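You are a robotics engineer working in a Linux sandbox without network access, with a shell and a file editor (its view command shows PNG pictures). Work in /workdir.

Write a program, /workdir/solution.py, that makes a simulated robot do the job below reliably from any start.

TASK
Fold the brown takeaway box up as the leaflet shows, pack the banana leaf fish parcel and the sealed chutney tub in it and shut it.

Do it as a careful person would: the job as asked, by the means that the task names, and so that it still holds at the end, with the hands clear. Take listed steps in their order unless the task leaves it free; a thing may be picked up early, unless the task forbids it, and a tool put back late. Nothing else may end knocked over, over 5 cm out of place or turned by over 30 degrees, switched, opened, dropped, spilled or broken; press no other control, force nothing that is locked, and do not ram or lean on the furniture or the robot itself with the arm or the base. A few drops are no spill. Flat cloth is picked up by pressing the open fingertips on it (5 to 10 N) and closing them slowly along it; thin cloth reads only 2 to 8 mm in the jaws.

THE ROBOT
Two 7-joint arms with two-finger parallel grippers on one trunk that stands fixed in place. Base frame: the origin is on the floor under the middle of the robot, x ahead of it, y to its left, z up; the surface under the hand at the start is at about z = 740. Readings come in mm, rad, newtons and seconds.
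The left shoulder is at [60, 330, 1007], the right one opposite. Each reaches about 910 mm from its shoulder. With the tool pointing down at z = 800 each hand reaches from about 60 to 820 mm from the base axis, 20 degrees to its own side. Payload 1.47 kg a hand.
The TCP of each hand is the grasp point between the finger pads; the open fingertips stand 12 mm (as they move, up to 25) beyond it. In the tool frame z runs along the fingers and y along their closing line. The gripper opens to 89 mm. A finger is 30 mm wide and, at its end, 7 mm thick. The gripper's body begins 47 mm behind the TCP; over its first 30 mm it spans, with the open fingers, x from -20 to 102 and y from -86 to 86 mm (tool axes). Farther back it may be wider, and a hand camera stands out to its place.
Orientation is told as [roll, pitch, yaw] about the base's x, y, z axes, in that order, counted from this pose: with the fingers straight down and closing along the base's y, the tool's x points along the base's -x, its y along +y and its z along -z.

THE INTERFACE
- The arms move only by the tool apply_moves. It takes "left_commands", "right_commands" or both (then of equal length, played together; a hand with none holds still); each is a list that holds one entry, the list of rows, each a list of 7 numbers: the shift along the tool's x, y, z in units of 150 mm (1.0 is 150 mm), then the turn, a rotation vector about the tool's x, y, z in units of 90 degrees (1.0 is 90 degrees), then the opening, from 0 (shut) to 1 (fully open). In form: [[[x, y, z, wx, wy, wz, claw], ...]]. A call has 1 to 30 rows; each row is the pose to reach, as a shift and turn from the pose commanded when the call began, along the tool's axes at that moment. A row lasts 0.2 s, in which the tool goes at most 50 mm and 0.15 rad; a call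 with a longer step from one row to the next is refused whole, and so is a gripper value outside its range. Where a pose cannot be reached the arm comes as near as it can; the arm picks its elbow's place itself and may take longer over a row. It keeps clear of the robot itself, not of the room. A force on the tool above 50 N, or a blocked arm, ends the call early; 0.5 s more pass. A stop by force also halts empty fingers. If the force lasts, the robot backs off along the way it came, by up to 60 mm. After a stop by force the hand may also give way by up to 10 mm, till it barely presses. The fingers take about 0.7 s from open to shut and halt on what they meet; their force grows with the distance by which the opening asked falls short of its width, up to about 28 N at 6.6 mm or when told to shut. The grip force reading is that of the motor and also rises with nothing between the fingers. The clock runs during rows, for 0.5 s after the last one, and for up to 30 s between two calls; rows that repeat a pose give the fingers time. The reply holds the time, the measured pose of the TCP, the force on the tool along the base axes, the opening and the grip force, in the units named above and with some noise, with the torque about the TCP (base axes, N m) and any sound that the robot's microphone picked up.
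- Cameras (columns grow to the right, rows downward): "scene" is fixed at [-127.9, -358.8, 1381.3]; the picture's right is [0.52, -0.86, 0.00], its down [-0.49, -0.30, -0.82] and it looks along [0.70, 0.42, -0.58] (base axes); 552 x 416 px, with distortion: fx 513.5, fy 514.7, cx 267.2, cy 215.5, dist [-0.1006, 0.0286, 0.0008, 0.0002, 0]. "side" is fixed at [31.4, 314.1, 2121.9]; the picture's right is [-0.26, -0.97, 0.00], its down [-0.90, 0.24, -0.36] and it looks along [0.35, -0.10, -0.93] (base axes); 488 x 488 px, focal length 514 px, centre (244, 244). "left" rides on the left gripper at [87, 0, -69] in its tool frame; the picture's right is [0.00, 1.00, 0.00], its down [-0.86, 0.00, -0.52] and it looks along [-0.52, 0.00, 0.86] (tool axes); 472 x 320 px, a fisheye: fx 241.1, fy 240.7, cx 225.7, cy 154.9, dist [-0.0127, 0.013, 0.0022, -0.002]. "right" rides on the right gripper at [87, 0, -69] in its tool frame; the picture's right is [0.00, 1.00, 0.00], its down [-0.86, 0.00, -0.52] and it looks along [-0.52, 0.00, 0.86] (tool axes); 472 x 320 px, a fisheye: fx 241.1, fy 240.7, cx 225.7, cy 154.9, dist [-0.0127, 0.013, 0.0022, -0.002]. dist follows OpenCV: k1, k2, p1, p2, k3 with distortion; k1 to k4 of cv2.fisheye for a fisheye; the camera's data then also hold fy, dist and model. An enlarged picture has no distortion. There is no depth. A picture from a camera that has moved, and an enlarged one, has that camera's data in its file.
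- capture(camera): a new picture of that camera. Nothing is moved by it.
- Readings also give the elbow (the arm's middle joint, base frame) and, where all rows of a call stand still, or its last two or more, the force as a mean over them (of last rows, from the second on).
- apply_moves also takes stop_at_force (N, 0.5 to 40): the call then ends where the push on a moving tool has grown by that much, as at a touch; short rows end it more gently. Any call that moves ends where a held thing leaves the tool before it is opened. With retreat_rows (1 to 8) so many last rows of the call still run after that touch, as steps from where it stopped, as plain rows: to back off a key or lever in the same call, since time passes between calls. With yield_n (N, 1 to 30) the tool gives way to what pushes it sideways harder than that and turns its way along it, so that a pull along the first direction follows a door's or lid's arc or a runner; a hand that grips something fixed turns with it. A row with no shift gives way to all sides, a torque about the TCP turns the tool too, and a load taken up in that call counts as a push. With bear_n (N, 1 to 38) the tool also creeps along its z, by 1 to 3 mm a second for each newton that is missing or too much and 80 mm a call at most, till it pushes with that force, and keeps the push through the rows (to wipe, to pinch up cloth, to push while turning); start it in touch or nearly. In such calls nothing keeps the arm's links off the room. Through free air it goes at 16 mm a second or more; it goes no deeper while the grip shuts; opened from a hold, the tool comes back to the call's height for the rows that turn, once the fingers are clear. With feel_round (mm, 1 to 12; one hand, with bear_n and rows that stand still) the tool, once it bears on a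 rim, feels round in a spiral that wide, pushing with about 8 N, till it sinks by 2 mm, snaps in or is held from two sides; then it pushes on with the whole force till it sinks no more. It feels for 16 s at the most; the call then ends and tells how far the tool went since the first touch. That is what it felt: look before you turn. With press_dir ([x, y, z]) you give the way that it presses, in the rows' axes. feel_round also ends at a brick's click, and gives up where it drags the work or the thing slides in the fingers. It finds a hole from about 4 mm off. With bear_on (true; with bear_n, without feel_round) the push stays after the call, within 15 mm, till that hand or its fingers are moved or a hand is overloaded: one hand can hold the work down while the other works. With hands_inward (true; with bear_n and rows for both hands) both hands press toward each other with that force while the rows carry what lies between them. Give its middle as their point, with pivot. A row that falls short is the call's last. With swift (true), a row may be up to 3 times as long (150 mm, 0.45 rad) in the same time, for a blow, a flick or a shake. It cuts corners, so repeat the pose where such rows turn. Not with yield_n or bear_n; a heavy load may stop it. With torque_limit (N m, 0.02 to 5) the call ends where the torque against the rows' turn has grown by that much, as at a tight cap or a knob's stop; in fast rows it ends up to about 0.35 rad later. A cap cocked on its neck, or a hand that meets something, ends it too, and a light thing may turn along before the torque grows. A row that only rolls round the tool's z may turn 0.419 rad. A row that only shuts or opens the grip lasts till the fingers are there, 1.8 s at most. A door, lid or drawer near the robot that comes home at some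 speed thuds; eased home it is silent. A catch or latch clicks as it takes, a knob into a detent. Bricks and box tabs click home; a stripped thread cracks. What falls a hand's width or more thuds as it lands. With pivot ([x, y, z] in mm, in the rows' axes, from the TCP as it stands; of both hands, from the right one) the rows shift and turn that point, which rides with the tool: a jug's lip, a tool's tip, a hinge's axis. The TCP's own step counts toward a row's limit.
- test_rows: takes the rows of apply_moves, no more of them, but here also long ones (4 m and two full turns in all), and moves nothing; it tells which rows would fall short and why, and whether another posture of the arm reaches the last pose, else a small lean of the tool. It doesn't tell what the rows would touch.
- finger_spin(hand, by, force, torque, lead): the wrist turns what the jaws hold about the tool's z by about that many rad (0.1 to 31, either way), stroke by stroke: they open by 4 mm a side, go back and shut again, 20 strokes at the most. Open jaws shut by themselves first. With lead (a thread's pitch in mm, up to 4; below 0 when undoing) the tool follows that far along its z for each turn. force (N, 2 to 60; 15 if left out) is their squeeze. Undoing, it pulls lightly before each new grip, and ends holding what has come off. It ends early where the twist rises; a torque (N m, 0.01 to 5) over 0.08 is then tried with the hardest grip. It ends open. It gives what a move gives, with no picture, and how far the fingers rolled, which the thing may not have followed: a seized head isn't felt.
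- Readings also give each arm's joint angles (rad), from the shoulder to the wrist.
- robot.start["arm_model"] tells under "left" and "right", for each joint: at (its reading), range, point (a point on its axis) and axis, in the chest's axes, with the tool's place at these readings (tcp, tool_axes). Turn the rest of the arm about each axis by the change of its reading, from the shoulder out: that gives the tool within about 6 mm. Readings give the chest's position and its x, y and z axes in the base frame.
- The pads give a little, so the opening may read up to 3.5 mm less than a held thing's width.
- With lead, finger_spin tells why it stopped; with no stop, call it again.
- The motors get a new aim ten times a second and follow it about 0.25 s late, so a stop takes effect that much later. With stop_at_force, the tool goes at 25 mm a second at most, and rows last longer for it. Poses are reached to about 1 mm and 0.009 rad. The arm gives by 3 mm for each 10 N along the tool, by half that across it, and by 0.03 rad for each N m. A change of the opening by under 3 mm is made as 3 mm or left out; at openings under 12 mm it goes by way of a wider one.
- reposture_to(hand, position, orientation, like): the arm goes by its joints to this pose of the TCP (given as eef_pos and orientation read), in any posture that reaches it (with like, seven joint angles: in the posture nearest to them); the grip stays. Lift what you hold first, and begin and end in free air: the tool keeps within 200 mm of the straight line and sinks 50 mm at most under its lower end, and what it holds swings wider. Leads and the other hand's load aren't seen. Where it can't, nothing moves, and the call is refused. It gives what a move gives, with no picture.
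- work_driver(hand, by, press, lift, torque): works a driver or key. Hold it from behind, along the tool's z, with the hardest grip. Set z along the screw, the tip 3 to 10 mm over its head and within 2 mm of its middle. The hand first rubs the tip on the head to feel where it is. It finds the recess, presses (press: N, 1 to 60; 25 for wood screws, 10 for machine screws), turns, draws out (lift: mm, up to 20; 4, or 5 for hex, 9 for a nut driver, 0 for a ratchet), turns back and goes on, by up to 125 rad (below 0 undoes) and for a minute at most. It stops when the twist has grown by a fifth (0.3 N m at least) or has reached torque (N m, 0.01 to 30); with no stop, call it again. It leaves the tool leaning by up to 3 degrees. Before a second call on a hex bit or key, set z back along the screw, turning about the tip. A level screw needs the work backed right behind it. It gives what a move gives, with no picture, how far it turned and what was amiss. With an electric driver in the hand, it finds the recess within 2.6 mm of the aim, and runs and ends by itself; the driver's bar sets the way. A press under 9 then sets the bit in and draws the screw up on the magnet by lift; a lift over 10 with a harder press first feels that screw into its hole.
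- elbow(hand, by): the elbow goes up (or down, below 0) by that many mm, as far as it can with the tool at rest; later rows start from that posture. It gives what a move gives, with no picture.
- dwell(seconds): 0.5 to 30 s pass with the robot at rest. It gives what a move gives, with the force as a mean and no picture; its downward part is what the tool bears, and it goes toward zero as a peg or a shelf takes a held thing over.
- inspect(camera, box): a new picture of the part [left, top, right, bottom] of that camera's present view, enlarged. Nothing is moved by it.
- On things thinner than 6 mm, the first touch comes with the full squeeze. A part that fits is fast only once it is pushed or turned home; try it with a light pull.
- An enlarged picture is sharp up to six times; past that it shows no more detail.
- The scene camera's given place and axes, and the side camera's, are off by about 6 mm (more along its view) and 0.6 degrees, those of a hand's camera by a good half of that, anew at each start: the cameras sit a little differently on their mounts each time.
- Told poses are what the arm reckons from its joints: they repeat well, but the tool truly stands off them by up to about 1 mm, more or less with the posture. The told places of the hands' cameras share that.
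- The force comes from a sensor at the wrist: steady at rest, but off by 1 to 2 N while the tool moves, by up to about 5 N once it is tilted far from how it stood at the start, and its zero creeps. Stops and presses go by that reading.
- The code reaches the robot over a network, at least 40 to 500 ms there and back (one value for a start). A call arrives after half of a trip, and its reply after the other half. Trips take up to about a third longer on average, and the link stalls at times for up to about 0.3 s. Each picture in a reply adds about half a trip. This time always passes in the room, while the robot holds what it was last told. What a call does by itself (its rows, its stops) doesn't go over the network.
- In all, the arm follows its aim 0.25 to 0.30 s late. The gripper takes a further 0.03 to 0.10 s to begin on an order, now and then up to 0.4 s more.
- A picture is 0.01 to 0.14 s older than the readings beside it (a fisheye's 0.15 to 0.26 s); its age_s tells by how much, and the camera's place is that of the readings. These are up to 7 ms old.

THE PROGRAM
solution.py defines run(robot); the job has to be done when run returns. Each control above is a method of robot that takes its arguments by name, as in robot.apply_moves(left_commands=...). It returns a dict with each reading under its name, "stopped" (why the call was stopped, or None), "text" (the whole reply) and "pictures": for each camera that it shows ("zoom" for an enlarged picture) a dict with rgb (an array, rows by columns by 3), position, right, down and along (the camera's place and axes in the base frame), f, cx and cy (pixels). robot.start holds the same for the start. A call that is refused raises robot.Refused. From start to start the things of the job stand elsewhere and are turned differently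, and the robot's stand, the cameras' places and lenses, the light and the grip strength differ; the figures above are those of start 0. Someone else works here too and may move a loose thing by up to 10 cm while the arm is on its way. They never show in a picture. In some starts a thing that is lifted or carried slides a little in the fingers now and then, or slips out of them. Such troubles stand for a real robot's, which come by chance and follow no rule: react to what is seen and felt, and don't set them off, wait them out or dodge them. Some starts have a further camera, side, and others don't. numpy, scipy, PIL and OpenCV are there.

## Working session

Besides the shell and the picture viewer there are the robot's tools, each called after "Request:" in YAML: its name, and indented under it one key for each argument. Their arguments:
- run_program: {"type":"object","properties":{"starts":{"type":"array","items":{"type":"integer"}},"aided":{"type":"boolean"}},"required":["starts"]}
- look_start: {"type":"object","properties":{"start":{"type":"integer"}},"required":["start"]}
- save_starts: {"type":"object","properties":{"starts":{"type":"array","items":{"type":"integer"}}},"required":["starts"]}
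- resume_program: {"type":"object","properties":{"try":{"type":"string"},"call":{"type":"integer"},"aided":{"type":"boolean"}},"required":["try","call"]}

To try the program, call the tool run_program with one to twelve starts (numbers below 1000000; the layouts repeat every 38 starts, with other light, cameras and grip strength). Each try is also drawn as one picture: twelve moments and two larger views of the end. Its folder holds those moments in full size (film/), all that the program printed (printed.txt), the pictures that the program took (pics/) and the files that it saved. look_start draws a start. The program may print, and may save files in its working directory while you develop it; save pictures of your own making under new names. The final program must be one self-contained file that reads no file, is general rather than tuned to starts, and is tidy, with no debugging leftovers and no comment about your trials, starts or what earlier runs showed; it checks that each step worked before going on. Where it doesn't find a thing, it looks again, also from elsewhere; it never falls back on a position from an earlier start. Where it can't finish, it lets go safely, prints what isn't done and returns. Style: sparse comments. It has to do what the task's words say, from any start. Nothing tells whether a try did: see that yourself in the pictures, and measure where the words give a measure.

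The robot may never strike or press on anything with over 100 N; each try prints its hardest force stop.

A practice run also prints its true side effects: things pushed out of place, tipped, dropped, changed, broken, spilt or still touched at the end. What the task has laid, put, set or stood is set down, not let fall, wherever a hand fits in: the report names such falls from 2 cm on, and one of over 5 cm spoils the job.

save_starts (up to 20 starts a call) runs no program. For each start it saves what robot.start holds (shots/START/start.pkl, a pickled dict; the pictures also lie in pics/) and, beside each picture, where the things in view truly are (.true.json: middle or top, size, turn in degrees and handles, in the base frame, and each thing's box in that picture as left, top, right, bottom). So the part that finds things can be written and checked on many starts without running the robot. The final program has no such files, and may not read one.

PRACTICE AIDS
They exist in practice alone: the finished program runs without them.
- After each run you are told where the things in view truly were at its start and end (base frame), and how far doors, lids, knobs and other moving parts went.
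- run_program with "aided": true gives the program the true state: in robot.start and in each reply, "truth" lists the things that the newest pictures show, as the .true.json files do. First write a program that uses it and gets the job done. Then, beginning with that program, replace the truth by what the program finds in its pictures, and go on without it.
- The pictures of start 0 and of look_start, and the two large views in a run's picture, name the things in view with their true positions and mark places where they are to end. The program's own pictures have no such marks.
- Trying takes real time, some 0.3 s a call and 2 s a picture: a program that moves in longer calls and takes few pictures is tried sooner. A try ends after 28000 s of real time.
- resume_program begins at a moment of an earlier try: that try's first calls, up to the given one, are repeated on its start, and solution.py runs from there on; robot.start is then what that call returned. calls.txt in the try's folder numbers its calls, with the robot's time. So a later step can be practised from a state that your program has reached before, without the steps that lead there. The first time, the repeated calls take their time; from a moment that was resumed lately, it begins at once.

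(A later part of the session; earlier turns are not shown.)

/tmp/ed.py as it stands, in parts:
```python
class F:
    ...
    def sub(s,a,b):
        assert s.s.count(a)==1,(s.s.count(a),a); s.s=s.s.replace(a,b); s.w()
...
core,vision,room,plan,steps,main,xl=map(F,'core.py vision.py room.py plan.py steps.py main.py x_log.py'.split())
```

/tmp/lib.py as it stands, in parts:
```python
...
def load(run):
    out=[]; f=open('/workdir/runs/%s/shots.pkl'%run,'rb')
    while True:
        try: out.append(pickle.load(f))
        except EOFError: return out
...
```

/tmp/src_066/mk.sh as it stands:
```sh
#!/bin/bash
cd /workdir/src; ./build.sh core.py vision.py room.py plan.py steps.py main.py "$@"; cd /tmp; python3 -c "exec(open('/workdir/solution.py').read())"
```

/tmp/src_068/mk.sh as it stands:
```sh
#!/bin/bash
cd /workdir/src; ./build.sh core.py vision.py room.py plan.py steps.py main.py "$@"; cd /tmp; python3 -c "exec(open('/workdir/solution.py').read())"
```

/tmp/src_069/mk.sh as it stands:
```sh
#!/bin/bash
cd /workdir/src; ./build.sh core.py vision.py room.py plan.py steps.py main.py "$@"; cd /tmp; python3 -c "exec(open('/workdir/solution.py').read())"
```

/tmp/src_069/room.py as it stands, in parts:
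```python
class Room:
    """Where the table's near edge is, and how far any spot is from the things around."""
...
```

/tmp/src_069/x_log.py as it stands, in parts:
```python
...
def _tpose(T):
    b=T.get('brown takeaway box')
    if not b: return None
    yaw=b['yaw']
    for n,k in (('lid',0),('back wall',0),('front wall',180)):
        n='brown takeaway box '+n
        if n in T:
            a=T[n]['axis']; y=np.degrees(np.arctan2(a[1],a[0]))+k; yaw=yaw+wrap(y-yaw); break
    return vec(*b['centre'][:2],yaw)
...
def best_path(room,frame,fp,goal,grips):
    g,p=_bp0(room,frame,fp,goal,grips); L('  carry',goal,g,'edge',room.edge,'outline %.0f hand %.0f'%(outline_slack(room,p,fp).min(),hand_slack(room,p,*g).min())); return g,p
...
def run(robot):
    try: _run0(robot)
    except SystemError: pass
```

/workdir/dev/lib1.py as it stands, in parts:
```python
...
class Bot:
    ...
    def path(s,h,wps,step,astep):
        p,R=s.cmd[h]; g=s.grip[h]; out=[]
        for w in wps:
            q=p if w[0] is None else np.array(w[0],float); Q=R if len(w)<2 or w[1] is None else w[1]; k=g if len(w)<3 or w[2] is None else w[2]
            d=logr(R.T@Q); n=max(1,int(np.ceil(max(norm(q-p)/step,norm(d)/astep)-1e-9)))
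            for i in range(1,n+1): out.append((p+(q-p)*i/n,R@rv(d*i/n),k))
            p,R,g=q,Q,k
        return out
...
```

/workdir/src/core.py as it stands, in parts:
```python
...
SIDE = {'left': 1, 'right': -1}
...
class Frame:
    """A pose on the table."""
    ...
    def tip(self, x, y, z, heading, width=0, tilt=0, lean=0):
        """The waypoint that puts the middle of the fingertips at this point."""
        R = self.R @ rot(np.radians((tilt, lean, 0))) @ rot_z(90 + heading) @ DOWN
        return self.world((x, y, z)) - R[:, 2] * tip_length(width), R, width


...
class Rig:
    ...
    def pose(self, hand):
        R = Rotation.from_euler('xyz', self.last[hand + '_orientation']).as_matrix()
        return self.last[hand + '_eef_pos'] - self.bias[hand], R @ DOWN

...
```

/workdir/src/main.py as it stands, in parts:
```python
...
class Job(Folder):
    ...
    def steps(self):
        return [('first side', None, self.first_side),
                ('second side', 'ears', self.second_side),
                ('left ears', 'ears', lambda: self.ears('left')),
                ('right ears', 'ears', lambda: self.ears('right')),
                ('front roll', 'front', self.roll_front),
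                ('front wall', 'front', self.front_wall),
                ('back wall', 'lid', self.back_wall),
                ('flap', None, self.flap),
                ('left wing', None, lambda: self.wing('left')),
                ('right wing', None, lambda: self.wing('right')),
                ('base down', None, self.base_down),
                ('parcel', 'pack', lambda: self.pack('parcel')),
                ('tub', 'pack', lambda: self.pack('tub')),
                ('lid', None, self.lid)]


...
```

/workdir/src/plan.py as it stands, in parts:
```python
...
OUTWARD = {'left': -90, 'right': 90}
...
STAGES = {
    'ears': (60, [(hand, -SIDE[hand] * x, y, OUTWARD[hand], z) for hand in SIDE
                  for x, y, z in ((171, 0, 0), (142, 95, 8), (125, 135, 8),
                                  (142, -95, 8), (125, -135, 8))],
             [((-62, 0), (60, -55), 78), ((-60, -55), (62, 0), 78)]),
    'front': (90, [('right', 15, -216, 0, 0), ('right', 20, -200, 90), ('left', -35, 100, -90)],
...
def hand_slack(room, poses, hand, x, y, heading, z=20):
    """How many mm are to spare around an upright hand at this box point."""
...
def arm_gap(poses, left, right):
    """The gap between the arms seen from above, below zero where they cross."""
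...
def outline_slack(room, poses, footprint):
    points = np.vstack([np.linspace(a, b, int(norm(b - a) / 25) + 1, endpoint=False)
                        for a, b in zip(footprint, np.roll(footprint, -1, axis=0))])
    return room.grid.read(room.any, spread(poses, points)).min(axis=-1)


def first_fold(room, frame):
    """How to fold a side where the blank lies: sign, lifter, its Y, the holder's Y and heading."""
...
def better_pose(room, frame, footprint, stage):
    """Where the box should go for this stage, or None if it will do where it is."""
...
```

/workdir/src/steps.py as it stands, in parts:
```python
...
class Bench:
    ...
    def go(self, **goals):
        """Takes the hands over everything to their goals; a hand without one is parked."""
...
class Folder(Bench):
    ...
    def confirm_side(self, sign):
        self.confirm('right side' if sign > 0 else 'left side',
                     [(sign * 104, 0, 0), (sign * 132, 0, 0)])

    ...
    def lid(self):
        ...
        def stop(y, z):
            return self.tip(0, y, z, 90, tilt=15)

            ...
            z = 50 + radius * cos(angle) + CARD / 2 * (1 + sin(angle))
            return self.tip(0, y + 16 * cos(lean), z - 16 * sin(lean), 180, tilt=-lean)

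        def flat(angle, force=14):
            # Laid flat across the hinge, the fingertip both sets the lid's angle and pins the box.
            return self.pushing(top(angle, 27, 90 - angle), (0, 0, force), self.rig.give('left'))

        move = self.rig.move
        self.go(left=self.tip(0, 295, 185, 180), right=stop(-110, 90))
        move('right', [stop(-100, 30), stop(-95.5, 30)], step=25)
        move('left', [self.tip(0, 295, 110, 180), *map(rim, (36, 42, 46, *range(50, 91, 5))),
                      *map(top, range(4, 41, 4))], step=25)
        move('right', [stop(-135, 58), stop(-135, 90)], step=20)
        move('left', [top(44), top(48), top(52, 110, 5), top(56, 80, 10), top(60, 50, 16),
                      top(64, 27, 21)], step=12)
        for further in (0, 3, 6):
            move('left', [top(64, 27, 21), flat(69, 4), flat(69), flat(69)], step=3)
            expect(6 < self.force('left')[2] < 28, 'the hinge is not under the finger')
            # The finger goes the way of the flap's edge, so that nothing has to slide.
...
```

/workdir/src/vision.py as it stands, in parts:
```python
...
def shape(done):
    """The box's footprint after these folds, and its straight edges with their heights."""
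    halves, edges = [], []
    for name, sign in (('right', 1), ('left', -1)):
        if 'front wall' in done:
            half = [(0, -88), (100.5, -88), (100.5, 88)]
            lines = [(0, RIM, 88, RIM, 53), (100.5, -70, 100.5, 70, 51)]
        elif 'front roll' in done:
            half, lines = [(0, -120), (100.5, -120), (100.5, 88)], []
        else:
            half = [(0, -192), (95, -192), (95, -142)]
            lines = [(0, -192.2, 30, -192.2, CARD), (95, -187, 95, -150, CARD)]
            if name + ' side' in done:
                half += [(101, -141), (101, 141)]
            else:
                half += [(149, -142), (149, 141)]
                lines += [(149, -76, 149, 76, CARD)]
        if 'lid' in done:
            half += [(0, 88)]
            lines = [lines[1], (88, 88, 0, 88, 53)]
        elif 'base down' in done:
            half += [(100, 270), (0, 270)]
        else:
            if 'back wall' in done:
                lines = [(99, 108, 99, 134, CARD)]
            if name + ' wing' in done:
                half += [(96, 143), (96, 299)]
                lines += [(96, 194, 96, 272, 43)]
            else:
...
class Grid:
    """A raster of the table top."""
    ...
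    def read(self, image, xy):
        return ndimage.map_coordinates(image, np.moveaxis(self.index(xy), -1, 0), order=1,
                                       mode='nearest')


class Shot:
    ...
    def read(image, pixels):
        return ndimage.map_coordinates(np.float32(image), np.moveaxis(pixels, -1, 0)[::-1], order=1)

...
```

```bash
cd /workdir; cat /tmp/lib.py; cat > /tmp/e40.py <<'E'
exec(open('/tmp/ed.py').read())
steps.sub("self.go(left=self.tip(0, 295, 185, 180), right=stop(-110, 90))","self.go(left=self.tip(0, 302, 185, 180), right=stop(-110, 90))")
steps.sub("[self.tip(0, 295, 110, 180), *map(rim, (36, 42, 46, *range(50, 91, 5))),","[self.tip(0, 302, 92, 180), *map(rim, range(31, 92, 5)),")
E
python3 /tmp/e40.py; src/mk.sh x_log.py
cat > /tmp/v5.py <<'E'
exec(open('/tmp/lib.py').read())
import glob
from multiprocessing import Pool
def slackof(room,box,fp,stage):
    poses=box.pose[None]; setback,spots,pairs=STAGES[stage]
    v=[outline_slack(room, poses, fp), poses[:, 0] - room.edge - setback]+[hand_slack(room, poses, *spot) for spot in spots]+[arm_gap(poses, l, r) - gap for l, r, gap in pairs]
    return '%.0f(%d)'%(np.min(v),np.argmin(v))
def one(run):
    edge,a,t=pickle.load(open(run+'/room.pkl','rb')); room=Room.__new__(Room); room.grid=Grid(4); room.edge=edge; room.any=np.float32(a); room.tall=np.float32(t)
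    f=open(run+'/states.pkl','rb'); box=Frame(*pickle.load(f)['box']); o=[]
    done={'right side' if first_fold(room,box)[0]>0 else 'left side'}
    for stage,add in (('ears',['right side','left side']),('front',['front roll','front wall']),('lid',['flap','left wing','right wing','back wall','base down']),('pack',[])):
        fp=shape(done)[0]; g=better_pose(room,box,fp,stage); s=''
        if g is not None:
            grips=[(h,0,-83,OUTWARD[h]) for h in SIDE] if 'front wall' in done else [(h,99*s,0,hd) for h in SIDE for hd in (0,180) for n,s in (('right',1),('left',-1)) if n+' side' in done]
            gr,p=best_path(room,box,fp,g,grips); box=Frame(*g); s='o%.0f h%.0f'%(outline_slack(room,p,fp).min(),hand_slack(room,p,*gr).min())
        if stage in('lid','pack'): o.append('%s s%s %s'%(box.pose.astype(int),slackof(room,box,fp,stage),s))
        done|=set(add)
    return '%2d %d '%(int(run.split('start')[1])%38,edge)+' | '.join(o)
runs={}
for r in sorted(glob.glob('/workdir/runs/05[789]_*')+glob.glob('/workdir/runs/06[2358]_*')):
    if os.path.exists(r+'/states.pkl') and os.path.exists(r+'/room.pkl'): runs[int(r.split('start')[1])%38]=r
with Pool(4) as p:
    for l in p.map(one,[runs[k] for k in sorted(runs)]): print(l.replace('  ',' ').replace('[ ','['))
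E
time python3 /tmp/v5.py
```

```text
import pickle, sys, numpy as np, cv2, os
src=''.join(open('/workdir/src/'+f).read()+'\n\n' for f in ('core.py','vision.py','room.py','plan.py','steps.py','main.py'))
exec(src)
np.set_printoptions(precision=1,suppress=True,linewidth=200)
def load(run):
    out=[]; f=open('/workdir/runs/%s/shots.pkl'%run,'rb')
    while True:
        try: out.append(pickle.load(f))
        except EOFError: return out
def mk(s,fix=None): return Shot(s['pic'],s['tool'],s['width'],s['fix'] if fix is None else fix)
def tpose(T):
    b=T.get('brown takeaway box')
    if not b: return None
    yaw=b['yaw']
    for n,k in (('lid',0),('back wall',0),('front wall',180)):
        n='brown takeaway box '+n
        if n in T:
            a=T[n]['axis']; y=np.degrees(np.arctan2(a[1],a[0]))+k; yaw=yaw+wrap(y-yaw); break
    return vec(*b['centre'][:2],yaw)
def draw(shot,frame,edges,k=3,col=(255,0,0),im=None):
    if im is None: im=cv2.resize(shot.camera['rgb'],None,fx=k,fy=k,interpolation=cv2.INTER_CUBIC)
    for a,b,z in edges:
        d=(b-a)/norm(b-a); outside=(frame.local(shot.position)-a)@(d[1],-d[0],0)>0
        run=np.linspace(a,b,12)+(0,0,0 if outside else z)
        for p in shot.project(frame.world(run)): cv2.circle(im,tuple(np.int32((p+.5)*k)),1,col,-1)
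    return im
def save(n,im): cv2.imwrite(n,im[...,::-1])
 0 298 [350 80 -78] s18(2) o30 h27 | [400 60 -82] s19(5) o54 h27
 1 194 [330 70 -90] s18(6) o36 h45 | [400 70 -82] s17(5) o25 h44
 2 298 [350 80 -86] s19(6) o20 h43 | [400 60 -82] s19(5) o94 h42
 3 250 [330 30 -86] s18(2) o69 h30 | [400 60 -82] s19(5) o96 h30
 4 246 [330 70 -90] s18(6) o64 h45 | [400 60 -82] s19(5) o44 h42
 5 298 [350 80 -86] s19(6) o25 h43 | [400 60 -82] s19(5) o38 h42
 6 246 [330 80 -86] s20(6) o21 h38 | [400 60 -82] s19(5) o21 h38
 7 246 [380 130 -78] s18(6) o26 h44 | [380 130 -78] s9(3) 
 8 198 [330 70 -90] s18(6) o21 h45 | [400 60 -82] s19(5) o35 h42
 9 298 [370 110 -82] s18(6) o23 h46 | [400 80 -78] s22(5) o65 h38
10 250 [330  0 -78] s18(2) o23 h54 | [400 50 -82] s20(2) o24 h54
11 246 [370 110 -82] s18(6) o38 h46 | [390 80 -82] s16(5) o53 h44
12 298 [340 100 -86] s17(6) o42 h45 | [400 60 -82] s19(5) o69 h42
13 350 [390 90 -74] s18(4) o23 h30 | [440 70 -74] s9(2) o29 h30
14 298 [360 80 -82] s21(4) o26 h37 | [400 60 -82] s19(5) o22 h37
15 298 [350 80 -86] s19(6) o18 h43 | [400 60 -82] s19(5) o113 h42
16 246 [370 110 -82] s18(6) o22 h46 | [390 110 -78] s17(5) o23 h42
17 346 [380 40 -74] s14(1) o24 h71 | [440 40 -70] s13(2) o68 h71
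18 246 [370 100 -78] s23(6) o22 h36 | [390 80 -78] s19(3) o22 h36
19 202 [350 90 -86] s18(6) o28 h45 | [400 60 -82] s19(5) o27 h42
20 250 [340 80 -86] s18(0) o17 h41 | [390 90 -78] s19(3) o18 h38
21 298 [360 80 -82] s21(4) o24 h37 | [400 60 -82] s19(5) o27 h37
22 198 [320 160 -78] s15(6) o17 h37 | [380 160 -78] s6(5) o8 h37
23 246 [330 70 -90] s18(6) o39 h45 | [400 60 -82] s19(5) o58 h42
24 246 [340 110 -82] s18(0) o16 h39 | [390 120 -74] s21(5) o18 h36
25 198 [330 10 -82] s19(2) o17 h48 | [390 40 -86] s15(3) o40 h48
26 198 [330 70 -86] s18(2) o76 h36 | [400 60 -82] s19(5) o71 h36
27 298 [350 80 -86] s19(6) o22 h43 | [400 60 -82] s19(5) o88 h42
29 298 [360 80 -82] s18(3) o21 h37 | [400 70 -82] s17(0) o17 h37
30 250 [350 120 -82] s17(6) o17 h43 | [390 120 -74] s21(5) o19 h36
31 298 [350 80 -86] s19(6) o59 h43 | [400 60 -82] s19(5) o54 h42
32 298 [350 80 -86] s19(6) o39 h43 | [400 60 -82] s19(5) o19 h42
33 250 [350 100 -86] s16(6) o16 h47 | [390 100 -78] s19(5) o14 h40
34 302 [350 90 -86] s18(6) o16 h45 | [400 70 -82] s17(5) o18 h44
35 298 [350 80 -86] s19(6) o24 h43 | [400 60 -82] s19(5) o20 h42
36 198 [320 -30 -74] s19(2) o21 h45 | [400 60 -82] s19(5) o21 h45
37 250 [340 100 -82] s21(6) o30 h37 | [400 70 -82] s17(5) o30 h37
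real	0m17.868s
user	0m33.421s
sys	0m1.657s
```

Request:
run_program:
  starts: [1984,1998,2012,3012,3005,3027,3019,3015,3009,3002,3035,3026]
  aided: true

```text
start 1984: the program ran to its end; ended at 910 s after 323 calls; force stops 0; side effects: none; picture: runs/072_start1984/film.png
truly, at the start (base frame, mm): brown takeaway box middle [470.0, 100.0, 741.0], turned -83.0 degrees; banana leaf fish parcel middle [434.0, -153.0, 758.0], turned 65.0 degrees; brown takeaway box inside top [472.0, 100.0, 743.0], turned -83.0 degrees; sealed chutney tub middle [521.0, -193.0, 760.0], turned 65.0 degrees; small steel tray middle [466.0, -168.0, 746.0], turned 65.0 degrees; brown takeaway box left side middle [456.0, 224.0, 741.0], turned to 0.0 degrees (shut 90.0, open 0.0); brown takeaway box left front ear middle [344.0, 210.0, 741.0], turned to -0.0 degrees (shut 90.0, open 0.0); yellow napkin middle [611.0, -409.0, 746.0], its own corners [[537.0, -408.0, 741.0], [434.0, -504.0, 742.0], [621.0, -347.0, 742.0], [805.0, -343.0, 749.0]], 54% lying open; brown takeaway box front wall middle [359.0, 87.0, 741.0], turned to -0.0 degrees (shut 90.0, open 0.0); brown takeaway box wall top middle [331.0, 84.0, 741.0], turned to -0.0 degrees (shut 90.0, open 0.0); brown takeaway box left back ear middle [566.0, 236.0, 741.0], turned to 0.0 degrees (shut 90.0, open 0.0); brown takeaway box inner wall middle [303.0, 81.0, 741.0], turned to -0.0 degrees (shut 90.0, open 0.0); brown takeaway box back wall middle [581.0, 113.0, 741.0], turned to -0.0 degrees (shut 90.0, open 0.0); brown takeaway box right side middle [485.0, -23.0, 741.0], turned to 0.0 degrees (shut 90.0, open 0.0); brown takeaway box right front ear middle [373.0, -36.0, 741.0], turned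 to -0.0 degrees (shut 90.0, open 0.0); brown takeaway box right back ear middle [595.0, -10.0, 741.0], turned to 0.0 degrees (shut 90.0, open 0.0)
truly, at the end (base frame, mm): brown takeaway box middle [403.0, 60.0, 741.0], turned -82.0 degrees; banana leaf fish parcel middle [403.0, 97.0, 757.0], turned 98.0 degrees; brown takeaway box inside top [404.0, 60.0, 743.0], turned -82.0 degrees; sealed chutney tub middle [413.0, 14.0, 759.0], turned 65.0 degrees; brown takeaway box left side middle [389.0, 159.0, 767.0], turned to 89.5 degrees (shut 90.0, open 0.0); brown takeaway box left lid wing middle [393.0, 154.0, 772.0], turned to 92.5 degrees (shut 90.0, open 0.0); brown takeaway box left front ear middle [310.0, 118.0, 767.0], turned to 89.6 degrees (shut 90.0, open 0.0); brown takeaway box left back ear middle [475.0, 142.0, 767.0], turned to 89.4 degrees (shut 90.0, open 0.0); small steel tray middle [466.0, -168.0, 746.0], turned 65.0 degrees; brown takeaway box wall top middle [320.0, 49.0, 792.0], turned to 86.4 degrees (shut 90.0, open 0.0)
truly, parts that move: brown takeaway box left side turns from 90 (shut) to 0 (open) degrees: 0 at the start, 0 to 146.6 on the way, 89.5 at the end; brown takeaway box left front ear turns from 90 (shut) to 0 (open) degrees: -0 at the start, -27.9 to 142.5 on the way, 89.6 at the end; brown takeaway box front wall turns from 90 (shut) to 0 (open) degrees: -0 at the start, -0 to 90.8 on the way, 89.4 at the end; brown takeaway box wall top turns from 90 (shut) to 0 (open) degrees: -0 at the start, -0 to 98.4 on the way, 86.4 at the end; brown takeaway box left back ear turns from 90 (shut) to 0 (open) degrees: 0 at the start, -27.9 to 144.2 on the way, 89.4 at the end; brown takeaway box inner wall turns from 90 (shut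) to 0 (open) degrees: -0 at the start, -0 to 110.4 on the way, 92.8 at the end; brown takeaway box back wall turns from 90 (shut) to 0 (open) degrees: -0 at the start, -1.3 to 90.5 on the way, 87.5 at the end; brown takeaway box right side turns from 90 (shut) to 0 (open) degrees: 0 at the start, 0 to 145.7 on the way, 89.5 at the end

start 1998: the program ran to its end; ended at 918 s after 340 calls; force stops 0; side effects: none; picture: runs/072_start1998/film.png
truly, at the start (base frame, mm): brown takeaway box middle [522.0, 165.0, 741.0], turned -87.0 degrees; banana leaf fish parcel middle [359.0, -66.0, 758.0], turned 22.0 degrees; brown takeaway box inside top [524.0, 165.0, 743.0], turned -87.0 degrees; sealed chutney tub middle [395.0, -155.0, 760.0], turned 22.0 degrees; brown takeaway box left front ear middle [403.0, 283.0, 741.0], turned to -0.0 degrees (shut 90.0, open 0.0); brown takeaway box left side middle [516.0, 289.0, 741.0], turned to 0.0 degrees (shut 90.0, open 0.0); small steel tray middle [372.0, -100.0, 746.0], turned 22.0 degrees; brown takeaway box front wall middle [411.0, 159.0, 741.0], turned to -0.0 degrees (shut 90.0, open 0.0); brown takeaway box wall top middle [382.0, 157.0, 741.0], turned to -0.0 degrees (shut 90.0, open 0.0); brown takeaway box inner wall middle [355.0, 156.0, 741.0], turned to -0.0 degrees (shut 90.0, open 0.0); brown takeaway box left back ear middle [627.0, 294.0, 741.0], turned to 0.0 degrees (shut 90.0, open 0.0); brown takeaway box right front ear middle [417.0, 35.0, 741.0], turned to -0.0 degrees (shut 90.0, open 0.0); brown takeaway box right side middle [529.0, 41.0, 741.0], turned to 0.0 degrees (shut 90.0, open 0.0); brown takeaway box back wall middle [634.0, 171.0, 741.0], turned to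 -0.0 degrees (shut 90.0, open 0.0); brown takeaway box right back ear middle [640.0, 47.0, 741.0], turned to 0.0 degrees (shut 90.0, open 0.0); brown takeaway box left lid wing middle [738.0, 290.0, 741.0], turned to 0.0 degrees (shut 90.0, open 0.0)
truly, at the end (base frame, mm): brown takeaway box middle [394.0, 144.0, 741.0], turned -74.0 degrees; banana leaf fish parcel middle [394.0, 180.0, 757.0], turned 106.0 degrees; brown takeaway box inside top [396.0, 145.0, 743.0], turned -74.0 degrees; sealed chutney tub middle [412.0, 98.0, 759.0], turned 22.0 degrees; brown takeaway box left lid wing middle [370.0, 235.0, 772.0], turned to 91.2 degrees (shut 90.0, open 0.0); brown takeaway box left side middle [367.0, 240.0, 767.0], turned to 89.2 degrees (shut 90.0, open 0.0); brown takeaway box left front ear middle [295.0, 189.0, 767.0], turned to 89.6 degrees (shut 90.0, open 0.0); brown takeaway box left back ear middle [455.0, 236.0, 767.0], turned to 89.5 degrees (shut 90.0, open 0.0); brown takeaway box wall top middle [313.0, 122.0, 792.0], turned to 85.7 degrees (shut 90.0, open 0.0); brown takeaway box lid middle [399.0, 146.0, 791.0], turned to 90.7 degrees (shut 90.0, open 0.0); brown takeaway box lid flap middle [321.0, 124.0, 771.0], turned to 89.4 degrees (shut 90.0, open 0.0); brown takeaway box inner wall middle [317.0, 123.0, 767.0], turned to 93.5 degrees (shut 90.0, open 0.0); brown takeaway box front wall middle [310.0, 121.0, 767.0], turned to 89.4 degrees (shut 90.0, open 0.0); brown takeaway box back wall middle [477.0, 168.0, 767.0], turned to 89.4 degrees (shut 90.0, open 0.0)
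truly, parts that move: brown takeaway box left front ear turns from 90 (shut) to 0 (open) degrees: -0 at the start, -27.9 to 144.6 on the way, 89.6 at the end; brown takeaway box left side turns from 90 (shut) to 0 (open) degrees: 0 at the start, 0 to 146.6 on the way, 89.2 at the end; brown takeaway box front wall turns from 90 (shut) to 0 (open) degrees: -0 at the start, -0 to 90.7 on the way, 89.4 at the end; brown takeaway box wall top turns from 90 (shut) to 0 (open) degrees: -0 at the start, -0 to 98.4 on the way, 85.7 at the end; brown takeaway box inner wall turns from 90 (shut) to 0 (open) degrees: -0 at the start, -0 to 109.9 on the way, 93.5 at the end; brown takeaway box left back ear turns from 90 (shut) to 0 (open) degrees: 0 at the start, -27.9 to 141.7 on the way, 89.5 at the end; brown takeaway box right front ear turns from 90 (shut) to 0 (open) degrees: -0 at the start, -27.9 to 145.4 on the way, 89.6 at the end; brown takeaway box right side turns from 90 (shut) to 0 (open) degrees: 0 at the start, 0 to 146.5 on the way, 89.2 at the end

start 2012: the program ran to its end; ended at 949 s after 343 calls; force stops 0; side effects: none; picture: runs/072_start2012/film.png
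truly, at the start (base frame, mm): brown takeaway box middle [366.0, 65.0, 741.0], turned -89.0 degrees; banana leaf fish parcel middle [380.0, -231.0, 758.0], turned 41.0 degrees; brown takeaway box inside top [368.0, 65.0, 743.0], turned -89.0 degrees; sealed chutney tub middle [443.0, -304.0, 760.0], turned 41.0 degrees; brown takeaway box back wall middle [478.0, 66.0, 741.0], turned to -0.0 degrees (shut 90.0, open 0.0); brown takeaway box lid middle [584.0, 67.0, 741.0], turned to 0.0 degrees (shut 90.0, open 0.0); brown takeaway box left back ear middle [476.0, 190.0, 741.0], turned to 0.0 degrees (shut 90.0, open 0.0); brown takeaway box left lid wing middle [587.0, 181.0, 741.0], turned to 0.0 degrees (shut 90.0, open 0.0); brown takeaway box right back ear middle [479.0, -58.0, 741.0], turned to 0.0 degrees (shut 90.0, open 0.0); brown takeaway box right lid wing middle [589.0, -46.0, 741.0], turned to 0.0 degrees (shut 90.0, open 0.0); brown takeaway box lid flap middle [686.0, 68.0, 741.0], turned to 0.0 degrees (shut 90.0, open 0.0); brown takeaway box left side middle [365.0, 190.0, 741.0], turned to 0.0 degrees (shut 90.0, open 0.0); brown takeaway box right side middle [367.0, -59.0, 741.0], turned to 0.0 degrees (shut 90.0, open 0.0); small steel tray middle [403.0, -259.0, 746.0], turned 41.0 degrees; brown takeaway box front wall middle [254.0, 64.0, 741.0], turned to -0.0 degrees (shut 90.0, open 0.0); yellow napkin middle [611.0, -510.0, 746.0], its own corners [[536.0, -508.0, 741.0], [434.0, -604.0, 742.0], [621.0, -448.0, 742.0], [805.0, -443.0, 749.0]], 54% lying open
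truly, at the end (base frame, mm): brown takeaway box middle [404.0, 60.0, 741.0], turned -82.0 degrees; banana leaf fish parcel middle [403.0, 97.0, 757.0], turned 98.0 degrees; sealed chutney tub middle [415.0, 15.0, 759.0], turned 38.0 degrees; small steel tray middle [403.0, -259.0, 746.0], turned 41.0 degrees; brown takeaway box left side middle [390.0, 159.0, 767.0], turned to 89.3 degrees (shut 90.0, open 0.0); brown takeaway box left lid wing middle [395.0, 154.0, 772.0], turned to 92.2 degrees (shut 90.0, open 0.0); brown takeaway box left front ear middle [311.0, 118.0, 767.0], turned to 89.6 degrees (shut 90.0, open 0.0); takeaway box leaflet middle [636.0, 457.0, 873.0], turned -95.0 degrees; brown takeaway box left back ear middle [477.0, 142.0, 767.0], turned to 89.4 degrees (shut 90.0, open 0.0); brown takeaway box wall top middle [321.0, 49.0, 792.0], turned to 87.9 degrees (shut 90.0, open 0.0)
truly, parts that move: brown takeaway box back wall turns from 90 (shut) to 0 (open) degrees: -0 at the start, -0.7 to 90.5 on the way, 87.5 at the end; brown takeaway box lid turns from 90 (shut) to 0 (open) degrees: 0 at the start, -1.1 to 92.5 on the way, 92.5 at the end; brown takeaway box left back ear turns from 90 (shut) to 0 (open) degrees: 0 at the start, -27.9 to 143.9 on the way, 89.4 at the end; brown takeaway box left lid wing turns from 90 (shut) to 0 (open) degrees: 0 at the start, 0 to 155.8 on the way, 92.2 at the end; brown takeaway box right back ear turns from 90 (shut) to 0 (open) degrees: 0 at the start, -27.9 to 141.8 on the way, 89.4 at the end; brown takeaway box right lid wing turns from 90 (shut) to 0 (open) degrees: 0 at the start, 0 to 157.6 on the way, 93.2 at the end; brown takeaway box lid flap turns from 90 (shut) to 0 (open) degrees: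 0 at the start, 0 to 104.5 on the way, 87.1 at the end; brown takeaway box left side turns from 90 (shut) to 0 (open) degrees: 0 at the start, 0 to 146.6 on the way, 89.3 at the end

start 3012: the program ran to its end; ended at 1012 s after 340 calls; force stops 0; side effects: none; picture: runs/072_start3012/film.png
truly, at the start (base frame, mm): brown takeaway box middle [454.0, 45.0, 741.0], turned -92.0 degrees; banana leaf fish parcel middle [356.0, -236.0, 758.0], turned 108.0 degrees; brown takeaway box inside top [456.0, 45.0, 743.0], turned -92.0 degrees; sealed chutney tub middle [447.0, -207.0, 760.0], turned 108.0 degrees; brown takeaway box left side middle [458.0, 169.0, 741.0], turned to 0.0 degrees (shut 90.0, open 0.0); small steel tray middle [390.0, -225.0, 746.0], turned 108.0 degrees; brown takeaway box left front ear middle [346.0, 172.0, 741.0], turned to -0.0 degrees (shut 90.0, open 0.0); brown takeaway box left back ear middle [569.0, 165.0, 741.0], turned to 0.0 degrees (shut 90.0, open 0.0); brown takeaway box front wall middle [342.0, 48.0, 741.0], turned to -0.0 degrees (shut 90.0, open 0.0); brown takeaway box wall top middle [314.0, 49.0, 741.0], turned to -0.0 degrees (shut 90.0, open 0.0); brown takeaway box back wall middle [566.0, 41.0, 741.0], turned to -0.0 degrees (shut 90.0, open 0.0); brown takeaway box right side middle [450.0, -79.0, 741.0], turned to 0.0 degrees (shut 90.0, open 0.0); brown takeaway box inner wall middle [286.0, 50.0, 741.0], turned to -0.0 degrees (shut 90.0, open 0.0); brown takeaway box right front ear middle [337.0, -75.0, 741.0], turned to -0.0 degrees (shut 90.0, open 0.0); brown takeaway box right back ear middle [561.0, -83.0, 741.0], turned to 0.0 degrees (shut 90.0, open 0.0); brown takeaway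 box left lid wing middle [679.0, 151.0, 741.0], turned to 0.0 degrees (shut 90.0, open 0.0)
truly, at the end (base frame, mm): brown takeaway box middle [403.0, 62.0, 741.0], turned -82.0 degrees; banana leaf fish parcel middle [401.0, 100.0, 757.0], turned 98.0 degrees; brown takeaway box inside top [405.0, 62.0, 743.0], turned -82.0 degrees; sealed chutney tub middle [416.0, 21.0, 759.0], turned 107.0 degrees; small steel tray middle [390.0, -225.0, 746.0], turned 108.0 degrees; brown takeaway box left lid wing middle [393.0, 155.0, 773.0], turned to 93.0 degrees (shut 90.0, open 0.0); brown takeaway box left side middle [390.0, 160.0, 767.0], turned to 89.2 degrees (shut 90.0, open 0.0); brown takeaway box left front ear middle [311.0, 120.0, 767.0], turned to 89.6 degrees (shut 90.0, open 0.0); brown takeaway box left back ear middle [476.0, 144.0, 767.0], turned to 89.5 degrees (shut 90.0, open 0.0); brown takeaway box wall top middle [320.0, 50.0, 792.0], turned to 84.4 degrees (shut 90.0, open 0.0)
truly, parts that move: brown takeaway box left side turns from 90 (shut) to 0 (open) degrees: 0 at the start, 0 to 146.3 on the way, 89.2 at the end; brown takeaway box left front ear turns from 90 (shut) to 0 (open) degrees: -0 at the start, -27.9 to 148.6 on the way, 89.6 at the end; brown takeaway box left back ear turns from 90 (shut) to 0 (open) degrees: 0 at the start, -27.9 to 142 on the way, 89.5 at the end; brown takeaway box front wall turns from 90 (shut) to 0 (open) degrees: -0 at the start, -0 to 90.6 on the way, 89.4 at the end; brown takeaway box wall top turns from 90 (shut) to 0 (open) degrees: -0 at the start, -0 to 98.4 on the way, 84.4 at the end; brown takeaway box back wall turns from 90 (shut) to 0 (open) degrees: -0 at the start, -1.5 to 90.5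 on the way, 88.6 at the end; brown takeaway box right side turns from 90 (shut) to 0 (open) degrees: 0 at the start, 0 to 146.7 on the way, 89.2 at the end; brown takeaway box inner wall turns from 90 (shut) to 0 (open) degrees: -0 at the start, -0 to 109.1 on the way, 94.8 at the end

start 3005: the program ran to its end; ended at 871 s after 336 calls; force stops 0; side effects: none; picture: runs/072_start3005/film.png
truly, at the start (base frame, mm): brown takeaway box middle [420.0, 37.0, 741.0], turned -82.0 degrees; banana leaf fish parcel middle [495.0, -231.0, 758.0], turned 73.0 degrees; brown takeaway box inside top [421.0, 37.0, 743.0], turned -82.0 degrees; sealed chutney tub middle [587.0, -258.0, 760.0], turned 73.0 degrees; brown takeaway box back wall middle [530.0, 53.0, 741.0], turned to -0.0 degrees (shut 90.0, open 0.0); brown takeaway box left side middle [402.0, 160.0, 741.0], turned to 0.0 degrees (shut 90.0, open 0.0); brown takeaway box left back ear middle [512.0, 176.0, 741.0], turned to 0.0 degrees (shut 90.0, open 0.0); brown takeaway box right side middle [438.0, -86.0, 741.0], turned to 0.0 degrees (shut 90.0, open 0.0); brown takeaway box front wall middle [309.0, 21.0, 741.0], turned to -0.0 degrees (shut 90.0, open 0.0); brown takeaway box right back ear middle [548.0, -70.0, 741.0], turned to 0.0 degrees (shut 90.0, open 0.0); brown takeaway box lid middle [636.0, 68.0, 741.0], turned to 0.0 degrees (shut 90.0, open 0.0); brown takeaway box wall top middle [281.0, 16.0, 741.0], turned to -0.0 degrees (shut 90.0, open 0.0); brown takeaway box left front ear middle [291.0, 143.0, 741.0], turned to -0.0 degrees (shut 90.0, open 0.0); brown takeaway box left lid wing middle [622.0, 182.0, 741.0], turned to 0.0 degrees (shut 90.0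, open 0.0); small steel tray middle [529.0, -241.0, 746.0], turned 73.0 degrees; brown takeaway box inner wall middle [254.0, 12.0, 741.0], turned to -0.0 degrees (shut 90.0, open 0.0)
truly, at the end (base frame, mm): brown takeaway box middle [403.0, 62.0, 741.0], turned -82.0 degrees; banana leaf fish parcel middle [403.0, 100.0, 757.0], turned 98.0 degrees; sealed chutney tub middle [415.0, 20.0, 759.0], turned 73.0 degrees; brown takeaway box left lid wing middle [394.0, 156.0, 772.0], turned to 91.8 degrees (shut 90.0, open 0.0); brown takeaway box left side middle [389.0, 161.0, 767.0], turned to 89.2 degrees (shut 90.0, open 0.0); brown takeaway box left front ear middle [311.0, 120.0, 767.0], turned to 89.6 degrees (shut 90.0, open 0.0); brown takeaway box left back ear middle [476.0, 145.0, 767.0], turned to 89.4 degrees (shut 90.0, open 0.0); small steel tray middle [529.0, -241.0, 746.0], turned 73.0 degrees; brown takeaway box wall top middle [320.0, 51.0, 792.0], turned to 87.2 degrees (shut 90.0, open 0.0)
truly, parts that move: brown takeaway box back wall turns from 90 (shut) to 0 (open) degrees: -0 at the start, -1.3 to 90.5 on the way, 87.4 at the end; brown takeaway box left side turns from 90 (shut) to 0 (open) degrees: 0 at the start, 0 to 146.6 on the way, 89.2 at the end; brown takeaway box left back ear turns from 90 (shut) to 0 (open) degrees: 0 at the start, -27.9 to 143.9 on the way, 89.4 at the end; brown takeaway box right side turns from 90 (shut) to 0 (open) degrees: 0 at the start, 0 to 145.5 on the way, 89.2 at the end; brown takeaway box front wall turns from 90 (shut) to 0 (open) degrees: -0 at the start, -0 to 90.8 on the way, 89.4 at the end; brown takeaway box right back ear turns from 90 (shut) to 0 (open) degrees: 0 at the start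, -25.9 to 142.6 on the way, 89.4 at the end; brown takeaway box lid turns from 90 (shut) to 0 (open) degrees: 0 at the start, -1.2 to 92.3 on the way, 92.3 at the end; brown takeaway box wall top turns from 90 (shut) to 0 (open) degrees: -0 at the start, -0 to 98.4 on the way, 87.2 at the end

start 3027: the program ran to its end; ended at 922 s after 338 calls; force stops 0; side effects: none; picture: runs/072_start3027/film.png
truly, at the start (base frame, mm): brown takeaway box middle [411.0, 28.0, 741.0], turned -85.0 degrees; banana leaf fish parcel middle [346.0, -302.0, 758.0], turned 146.0 degrees; brown takeaway box inside top [413.0, 28.0, 743.0], turned -85.0 degrees; sealed chutney tub middle [400.0, -223.0, 760.0], turned 146.0 degrees; brown takeaway box left side middle [400.0, 152.0, 741.0], turned to 0.0 degrees (shut 90.0, open 0.0); small steel tray middle [366.0, -272.0, 746.0], turned 146.0 degrees; brown takeaway box left front ear middle [288.0, 142.0, 741.0], turned to -0.0 degrees (shut 90.0, open 0.0); brown takeaway box front wall middle [300.0, 18.0, 741.0], turned to -0.0 degrees (shut 90.0, open 0.0); brown takeaway box wall top middle [272.0, 16.0, 741.0], turned to -0.0 degrees (shut 90.0, open 0.0); brown takeaway box left back ear middle [511.0, 161.0, 741.0], turned to 0.0 degrees (shut 90.0, open 0.0); brown takeaway box back wall middle [523.0, 38.0, 741.0], turned to -0.0 degrees (shut 90.0, open 0.0); brown takeaway box inner wall middle [244.0, 13.0, 741.0], turned to -0.0 degrees (shut 90.0, open 0.0); brown takeaway box right front ear middle [310.0, -105.0, 741.0], turned to -0.0 degrees (shut 90.0, open 0.0); brown takeaway box right side middle [422.0, -96.0, 741.0], turned to 0.0 degrees (shut 90.0, open 0.0); brown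 takeaway box right back ear middle [533.0, -86.0, 741.0], turned to 0.0 degrees (shut 90.0, open 0.0); brown takeaway box left lid wing middle [622.0, 161.0, 741.0], turned to 0.0 degrees (shut 90.0, open 0.0)
truly, at the end (base frame, mm): brown takeaway box middle [393.0, 40.0, 741.0], turned -86.0 degrees; brown takeaway box inside top [395.0, 40.0, 743.0], turned -86.0 degrees; small steel tray middle [366.0, -272.0, 746.0], turned 146.0 degrees; brown takeaway box left side middle [386.0, 139.0, 767.0], turned to 89.5 degrees (shut 90.0, open 0.0); brown takeaway box left lid wing middle [391.0, 133.0, 772.0], turned to 94.5 degrees (shut 90.0, open 0.0); brown takeaway box left front ear middle [305.0, 104.0, 767.0], turned to 89.6 degrees (shut 90.0, open 0.0); takeaway box leaflet middle [636.0, 422.0, 873.0], turned -69.0 degrees
truly, parts that move: brown takeaway box left side turns from 90 (shut) to 0 (open) degrees: 0 at the start, 0 to 146.5 on the way, 89.5 at the end; brown takeaway box left front ear turns from 90 (shut) to 0 (open) degrees: -0 at the start, -27.9 to 146.5 on the way, 89.6 at the end; brown takeaway box front wall turns from 90 (shut) to 0 (open) degrees: -0 at the start, -0 to 90.6 on the way, 89.4 at the end; brown takeaway box wall top turns from 90 (shut) to 0 (open) degrees: -0 at the start, -0 to 98.5 on the way, 88.5 at the end; brown takeaway box left back ear turns from 90 (shut) to 0 (open) degrees: 0 at the start, -27.9 to 146.2 on the way, 89.4 at the end; brown takeaway box back wall turns from 90 (shut) to 0 (open) degrees: -0 at the start, -0.8 to 90.5 on the way, 87.5 at the end; brown takeaway box inner wall turns from 90 (shut) to 0 (open) degrees: -0 at the start, -0 to 110.3 on the way, 90.7 at the end; brown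 takeaway box right front ear turns from 90 (shut) to 0 (open) degrees: -0 at the start, -27.9 to 145.2 on the way, 89.6 at the end

start 3019: the program ran to its end; ended at 900 s after 331 calls; force stops 0; side effects: none; picture: runs/072_start3019/film.png
truly, at the start (base frame, mm): brown takeaway box middle [516.0, -3.0, 741.0], turned -100.0 degrees; banana leaf fish parcel middle [460.0, -263.0, 758.0], turned 24.0 degrees; brown takeaway box inside top [517.0, -3.0, 743.0], turned -100.0 degrees; sealed chutney tub middle [499.0, -351.0, 760.0], turned 24.0 degrees; small steel tray middle [475.0, -296.0, 746.0], turned 24.0 degrees; brown takeaway box wall top middle [378.0, 22.0, 741.0], turned to -0.0 degrees (shut 90.0, open 0.0); brown takeaway box front wall middle [406.0, 17.0, 741.0], turned to -0.0 degrees (shut 90.0, open 0.0); brown takeaway box inner wall middle [350.0, 26.0, 741.0], turned to -0.0 degrees (shut 90.0, open 0.0); brown takeaway box left front ear middle [427.0, 139.0, 741.0], turned to -0.0 degrees (shut 90.0, open 0.0); brown takeaway box left side middle [537.0, 119.0, 741.0], turned to 0.0 degrees (shut 90.0, open 0.0); brown takeaway box right front ear middle [383.0, -105.0, 741.0], turned to -0.0 degrees (shut 90.0, open 0.0); brown takeaway box right side middle [494.0, -125.0, 741.0], turned to 0.0 degrees (shut 90.0, open 0.0); brown takeaway box back wall middle [626.0, -22.0, 741.0], turned to -0.0 degrees (shut 90.0, open 0.0); brown takeaway box left back ear middle [647.0, 100.0, 741.0], turned to 0.0 degrees (shut 90.0, open 0.0); brown takeaway box right back ear middle [603.0, -144.0, 741.0], turned to 0.0 degrees (shut 90.0, open 0.0)
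truly, at the end (base frame, mm): brown takeaway box middle [443.0, 69.0, 741.0], turned -74.0 degrees; banana leaf fish parcel middle [436.0, 104.0, 757.0], turned 106.0 degrees; brown takeaway box inside top [445.0, 69.0, 743.0], turned -74.0 degrees; sealed chutney tub middle [460.0, 28.0, 759.0], turned 24.0 degrees; small steel tray middle [475.0, -296.0, 746.0], turned 24.0 degrees; brown takeaway box left lid wing middle [421.0, 160.0, 773.0], turned to 91.7 degrees (shut 90.0, open 0.0); brown takeaway box left side middle [416.0, 164.0, 767.0], turned to 89.2 degrees (shut 90.0, open 0.0); brown takeaway box left front ear middle [344.0, 113.0, 767.0], turned to 89.6 degrees (shut 90.0, open 0.0); brown takeaway box left back ear middle [504.0, 160.0, 767.0], turned to 89.4 degrees (shut 90.0, open 0.0)
truly, parts that move: brown takeaway box wall top turns from 90 (shut) to 0 (open) degrees: -0 at the start, -0 to 98.4 on the way, 85.8 at the end; brown takeaway box front wall turns from 90 (shut) to 0 (open) degrees: -0 at the start, -0 to 90.8 on the way, 89.4 at the end; brown takeaway box inner wall turns from 90 (shut) to 0 (open) degrees: -0 at the start, -0 to 109.9 on the way, 93.4 at the end; brown takeaway box left front ear turns from 90 (shut) to 0 (open) degrees: -0 at the start, -27.8 to 142.1 on the way, 89.6 at the end; brown takeaway box left side turns from 90 (shut) to 0 (open) degrees: 0 at the start, 0 to 146.2 on the way, 89.2 at the end; brown takeaway box right front ear turns from 90 (shut) to 0 (open) degrees: -0 at the start, -25.5 to 147.8 on the way, 89.6 at the end; brown takeaway box right side turns from 90 (shut) to 0 (open) degrees: 0 at the start, 0 to 145.3 on the way, 89.2 at the end; brown takeaway box back wall turns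 from 90 (shut) to 0 (open) degrees: -0 at the start, -0.1 to 90.5 on the way, 87.4 at the end

start 3015: the program ran to its end; ended at 918 s after 339 calls; force stops 0; side effects: none; picture: runs/072_start3015/film.png
truly, at the start (base frame, mm): brown takeaway box middle [505.0, 127.0, 741.0], turned -70.0 degrees; banana leaf fish parcel middle [510.0, -112.0, 758.0], turned 88.0 degrees; brown takeaway box inside top [506.0, 127.0, 743.0], turned -70.0 degrees; sealed chutney tub middle [606.0, -116.0, 760.0], turned 88.0 degrees; small steel tray middle [546.0, -114.0, 746.0], turned 88.0 degrees; brown takeaway box left side middle [462.0, 243.0, 741.0], turned to 0.0 degrees (shut 90.0, open 0.0); brown takeaway box left front ear middle [357.0, 205.0, 741.0], turned to -0.0 degrees (shut 90.0, open 0.0); brown takeaway box front wall middle [399.0, 89.0, 741.0], turned to -0.0 degrees (shut 90.0, open 0.0); brown takeaway box right front ear middle [441.0, -28.0, 741.0], turned to -0.0 degrees (shut 90.0, open 0.0); brown takeaway box wall top middle [373.0, 79.0, 741.0], turned to -0.0 degrees (shut 90.0, open 0.0); brown takeaway box right side middle [547.0, 10.0, 741.0], turned to 0.0 degrees (shut 90.0, open 0.0); brown takeaway box inner wall middle [346.0, 70.0, 741.0], turned to -0.0 degrees (shut 90.0, open 0.0); brown takeaway box left back ear middle [567.0, 281.0, 741.0], turned to 0.0 degrees (shut 90.0, open 0.0); yellow napkin middle [761.0, -459.0, 746.0], its own corners [[687.0, -458.0, 741.0], [584.0, -554.0, 742.0], [771.0, -397.0, 742.0], [955.0, -393.0, 749.0]], 54% lying open; brown takeaway box back wall middle [610.0, 165.0, 741.0], turned to -0.0 degrees (shut 90.0, open 0.0); brown takeaway box right back ear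 middle [651.0, 48.0, 741.0], turned to 0.0 degrees (shut 90.0, open 0.0)
truly, at the end (base frame, mm): brown takeaway box middle [444.0, 71.0, 741.0], turned -74.0 degrees; sealed chutney tub middle [458.0, 34.0, 759.0], turned 88.0 degrees; brown takeaway box left side middle [416.0, 167.0, 767.0], turned to 89.3 degrees (shut 90.0, open 0.0); brown takeaway box left lid wing middle [421.0, 162.0, 772.0], turned to 92.3 degrees (shut 90.0, open 0.0); brown takeaway box left front ear middle [344.0, 115.0, 767.0], turned to 89.6 degrees (shut 90.0, open 0.0); brown takeaway box left back ear middle [504.0, 163.0, 767.0], turned to 89.4 degrees (shut 90.0, open 0.0)
truly, parts that move: brown takeaway box left side turns from 90 (shut) to 0 (open) degrees: 0 at the start, 0 to 145.6 on the way, 89.3 at the end; brown takeaway box left front ear turns from 90 (shut) to 0 (open) degrees: -0 at the start, -26.2 to 147.5 on the way, 89.6 at the end; brown takeaway box front wall turns from 90 (shut) to 0 (open) degrees: -0 at the start, -0 to 90.6 on the way, 89.4 at the end; brown takeaway box right front ear turns from 90 (shut) to 0 (open) degrees: -0 at the start, -27.9 to 145.5 on the way, 89.6 at the end; brown takeaway box wall top turns from 90 (shut) to 0 (open) degrees: -0 at the start, -0 to 98.4 on the way, 86.8 at the end; brown takeaway box right side turns from 90 (shut) to 0 (open) degrees: 0 at the start, 0 to 146.7 on the way, 89.3 at the end; brown takeaway box inner wall turns from 90 (shut) to 0 (open) degrees: -0 at the start, -0 to 109.9 on the way, 92.4 at the end; brown takeaway box left back ear turns from 90 (shut) to 0 (open) degrees: 0 at the start, -26.2 to 143.9 on the way, 89.4 at the end

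start 3009: the program ran to its end; ended at 636 s after 216 calls; force stops 0; side effects: none; picture: runs/072_start3009/film.png
truly, at the start (base frame, mm): brown takeaway box middle [446.0, 189.0, 741.0], turned -92.0 degrees; banana leaf fish parcel middle [540.0, -58.0, 758.0], turned -11.0 degrees; brown takeaway box inside top [448.0, 188.0, 743.0], turned -92.0 degrees; sealed chutney tub middle [523.0, -153.0, 760.0], turned -11.0 degrees; small steel tray middle [534.0, -94.0, 746.0], turned -11.0 degrees; brown takeaway box right side middle [442.0, 64.0, 741.0], turned to 0.0 degrees (shut 90.0, open 0.0); brown takeaway box right back ear middle [554.0, 61.0, 741.0], turned to 0.0 degrees (shut 90.0, open 0.0); brown takeaway box front wall middle [334.0, 192.0, 741.0], turned to -0.0 degrees (shut 90.0, open 0.0); brown takeaway box left side middle [450.0, 313.0, 741.0], turned to 0.0 degrees (shut 90.0, open 0.0); brown takeaway box wall top middle [306.0, 193.0, 741.0], turned to -0.0 degrees (shut 90.0, open 0.0); brown takeaway box left front ear middle [337.0, 316.0, 741.0], turned to -0.0 degrees (shut 90.0, open 0.0); brown takeaway box right front ear middle [330.0, 68.0, 741.0], turned to -0.0 degrees (shut 90.0, open 0.0); brown takeaway box inner wall middle [278.0, 193.0, 741.0], turned to -0.0 degrees (shut 90.0, open 0.0); brown takeaway box back wall middle [558.0, 185.0, 741.0], turned to -0.0 degrees (shut 90.0, open 0.0); brown takeaway box left back ear middle [561.0, 309.0, 741.0], turned to 0.0 degrees (shut 90.0, open 0.0); brown takeaway box right lid wing middle [664.0, 68.0, 741.0], turned to 0.0 degrees (shut 90.0, open 0.0)
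truly, at the end (base frame, mm): brown takeaway box middle [397.0, 133.0, 794.0], turned -78.0 degrees; banana leaf fish parcel middle [540.0, -58.0, 758.0], turned -11.0 degrees; brown takeaway box inside top [400.0, 133.0, 794.0], turned -78.0 degrees; sealed chutney tub middle [523.0, -153.0, 760.0], turned -11.0 degrees; brown takeaway box right lid wing middle [621.0, 65.0, 742.0], turned to 0.5 degrees (shut 90.0, open 0.0); brown takeaway box lid middle [593.0, 176.0, 742.0], turned to -0.2 degrees (shut 90.0, open 0.0); brown takeaway box lid flap middle [683.0, 195.0, 759.0], turned to 59.3 degrees (shut 90.0, open 0.0); brown takeaway box right back ear middle [494.0, 81.0, 762.0], turned to 84.8 degrees (shut 90.0, open 0.0); brown takeaway box back wall middle [489.0, 153.0, 742.0], turned to 37.3 degrees (shut 90.0, open 0.0); brown takeaway box left lid wing middle [577.0, 268.0, 761.0], turned to 92.9 degrees (shut 90.0, open 0.0); brown takeaway box right side middle [433.0, 39.0, 814.0], turned to 89.1 degrees (shut 90.0, open 0.0); brown takeaway box left back ear middle [464.0, 220.0, 762.0], turned to 84.8 degrees (shut 90.0, open 0.0); brown takeaway box wall top middle [362.0, 125.0, 884.0], turned to 85.8 degrees (shut 90.0, open 0.0); brown takeaway box left side middle [391.0, 233.0, 814.0], turned to 89.1 degrees (shut 90.0, open 0.0); small steel tray middle [534.0, -94.0, 746.0], turned -11.0 degrees; brown takeaway box right front ear middle [362.0, 53.0, 864.0], turned to 89.6 degrees (shut 90.0, open 0.0)
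truly, parts that move: brown takeaway box right side turns from 90 (shut) to 0 (open) degrees: 0 at the start, 0 to 146.5 on the way, 89.1 at the end; brown takeaway box right back ear turns from 90 (shut) to 0 (open) degrees: 0 at the start, -27.9 to 142.6 on the way, 84.8 at the end; brown takeaway box front wall turns from 90 (shut) to 0 (open) degrees: -0 at the start, -0 to 90.7 on the way, 89.4 at the end; brown takeaway box left side turns from 90 (shut) to 0 (open) degrees: 0 at the start, 0 to 146.4 on the way, 89.1 at the end; brown takeaway box wall top turns from 90 (shut) to 0 (open) degrees: -0 at the start, -0 to 98.3 on the way, 85.8 at the end; brown takeaway box left front ear turns from 90 (shut) to 0 (open) degrees: -0 at the start, -27.9 to 144.5 on the way, 89.6 at the end; brown takeaway box right front ear turns from 90 (shut) to 0 (open) degrees: -0 at the start, -27.9 to 144.2 on the way, 89.6 at the end; brown takeaway box inner wall turns from 90 (shut) to 0 (open) degrees: -0 at the start, -0 to 109.8 on the way, 93.4 at the end
left wing: an arm is stuck
left wing: an arm is stuck
left wing: an arm is stuck

start 3002: the program ran to its end; ended at 932 s after 342 calls; force stops 0; side effects: none; picture: runs/072_start3002/film.png
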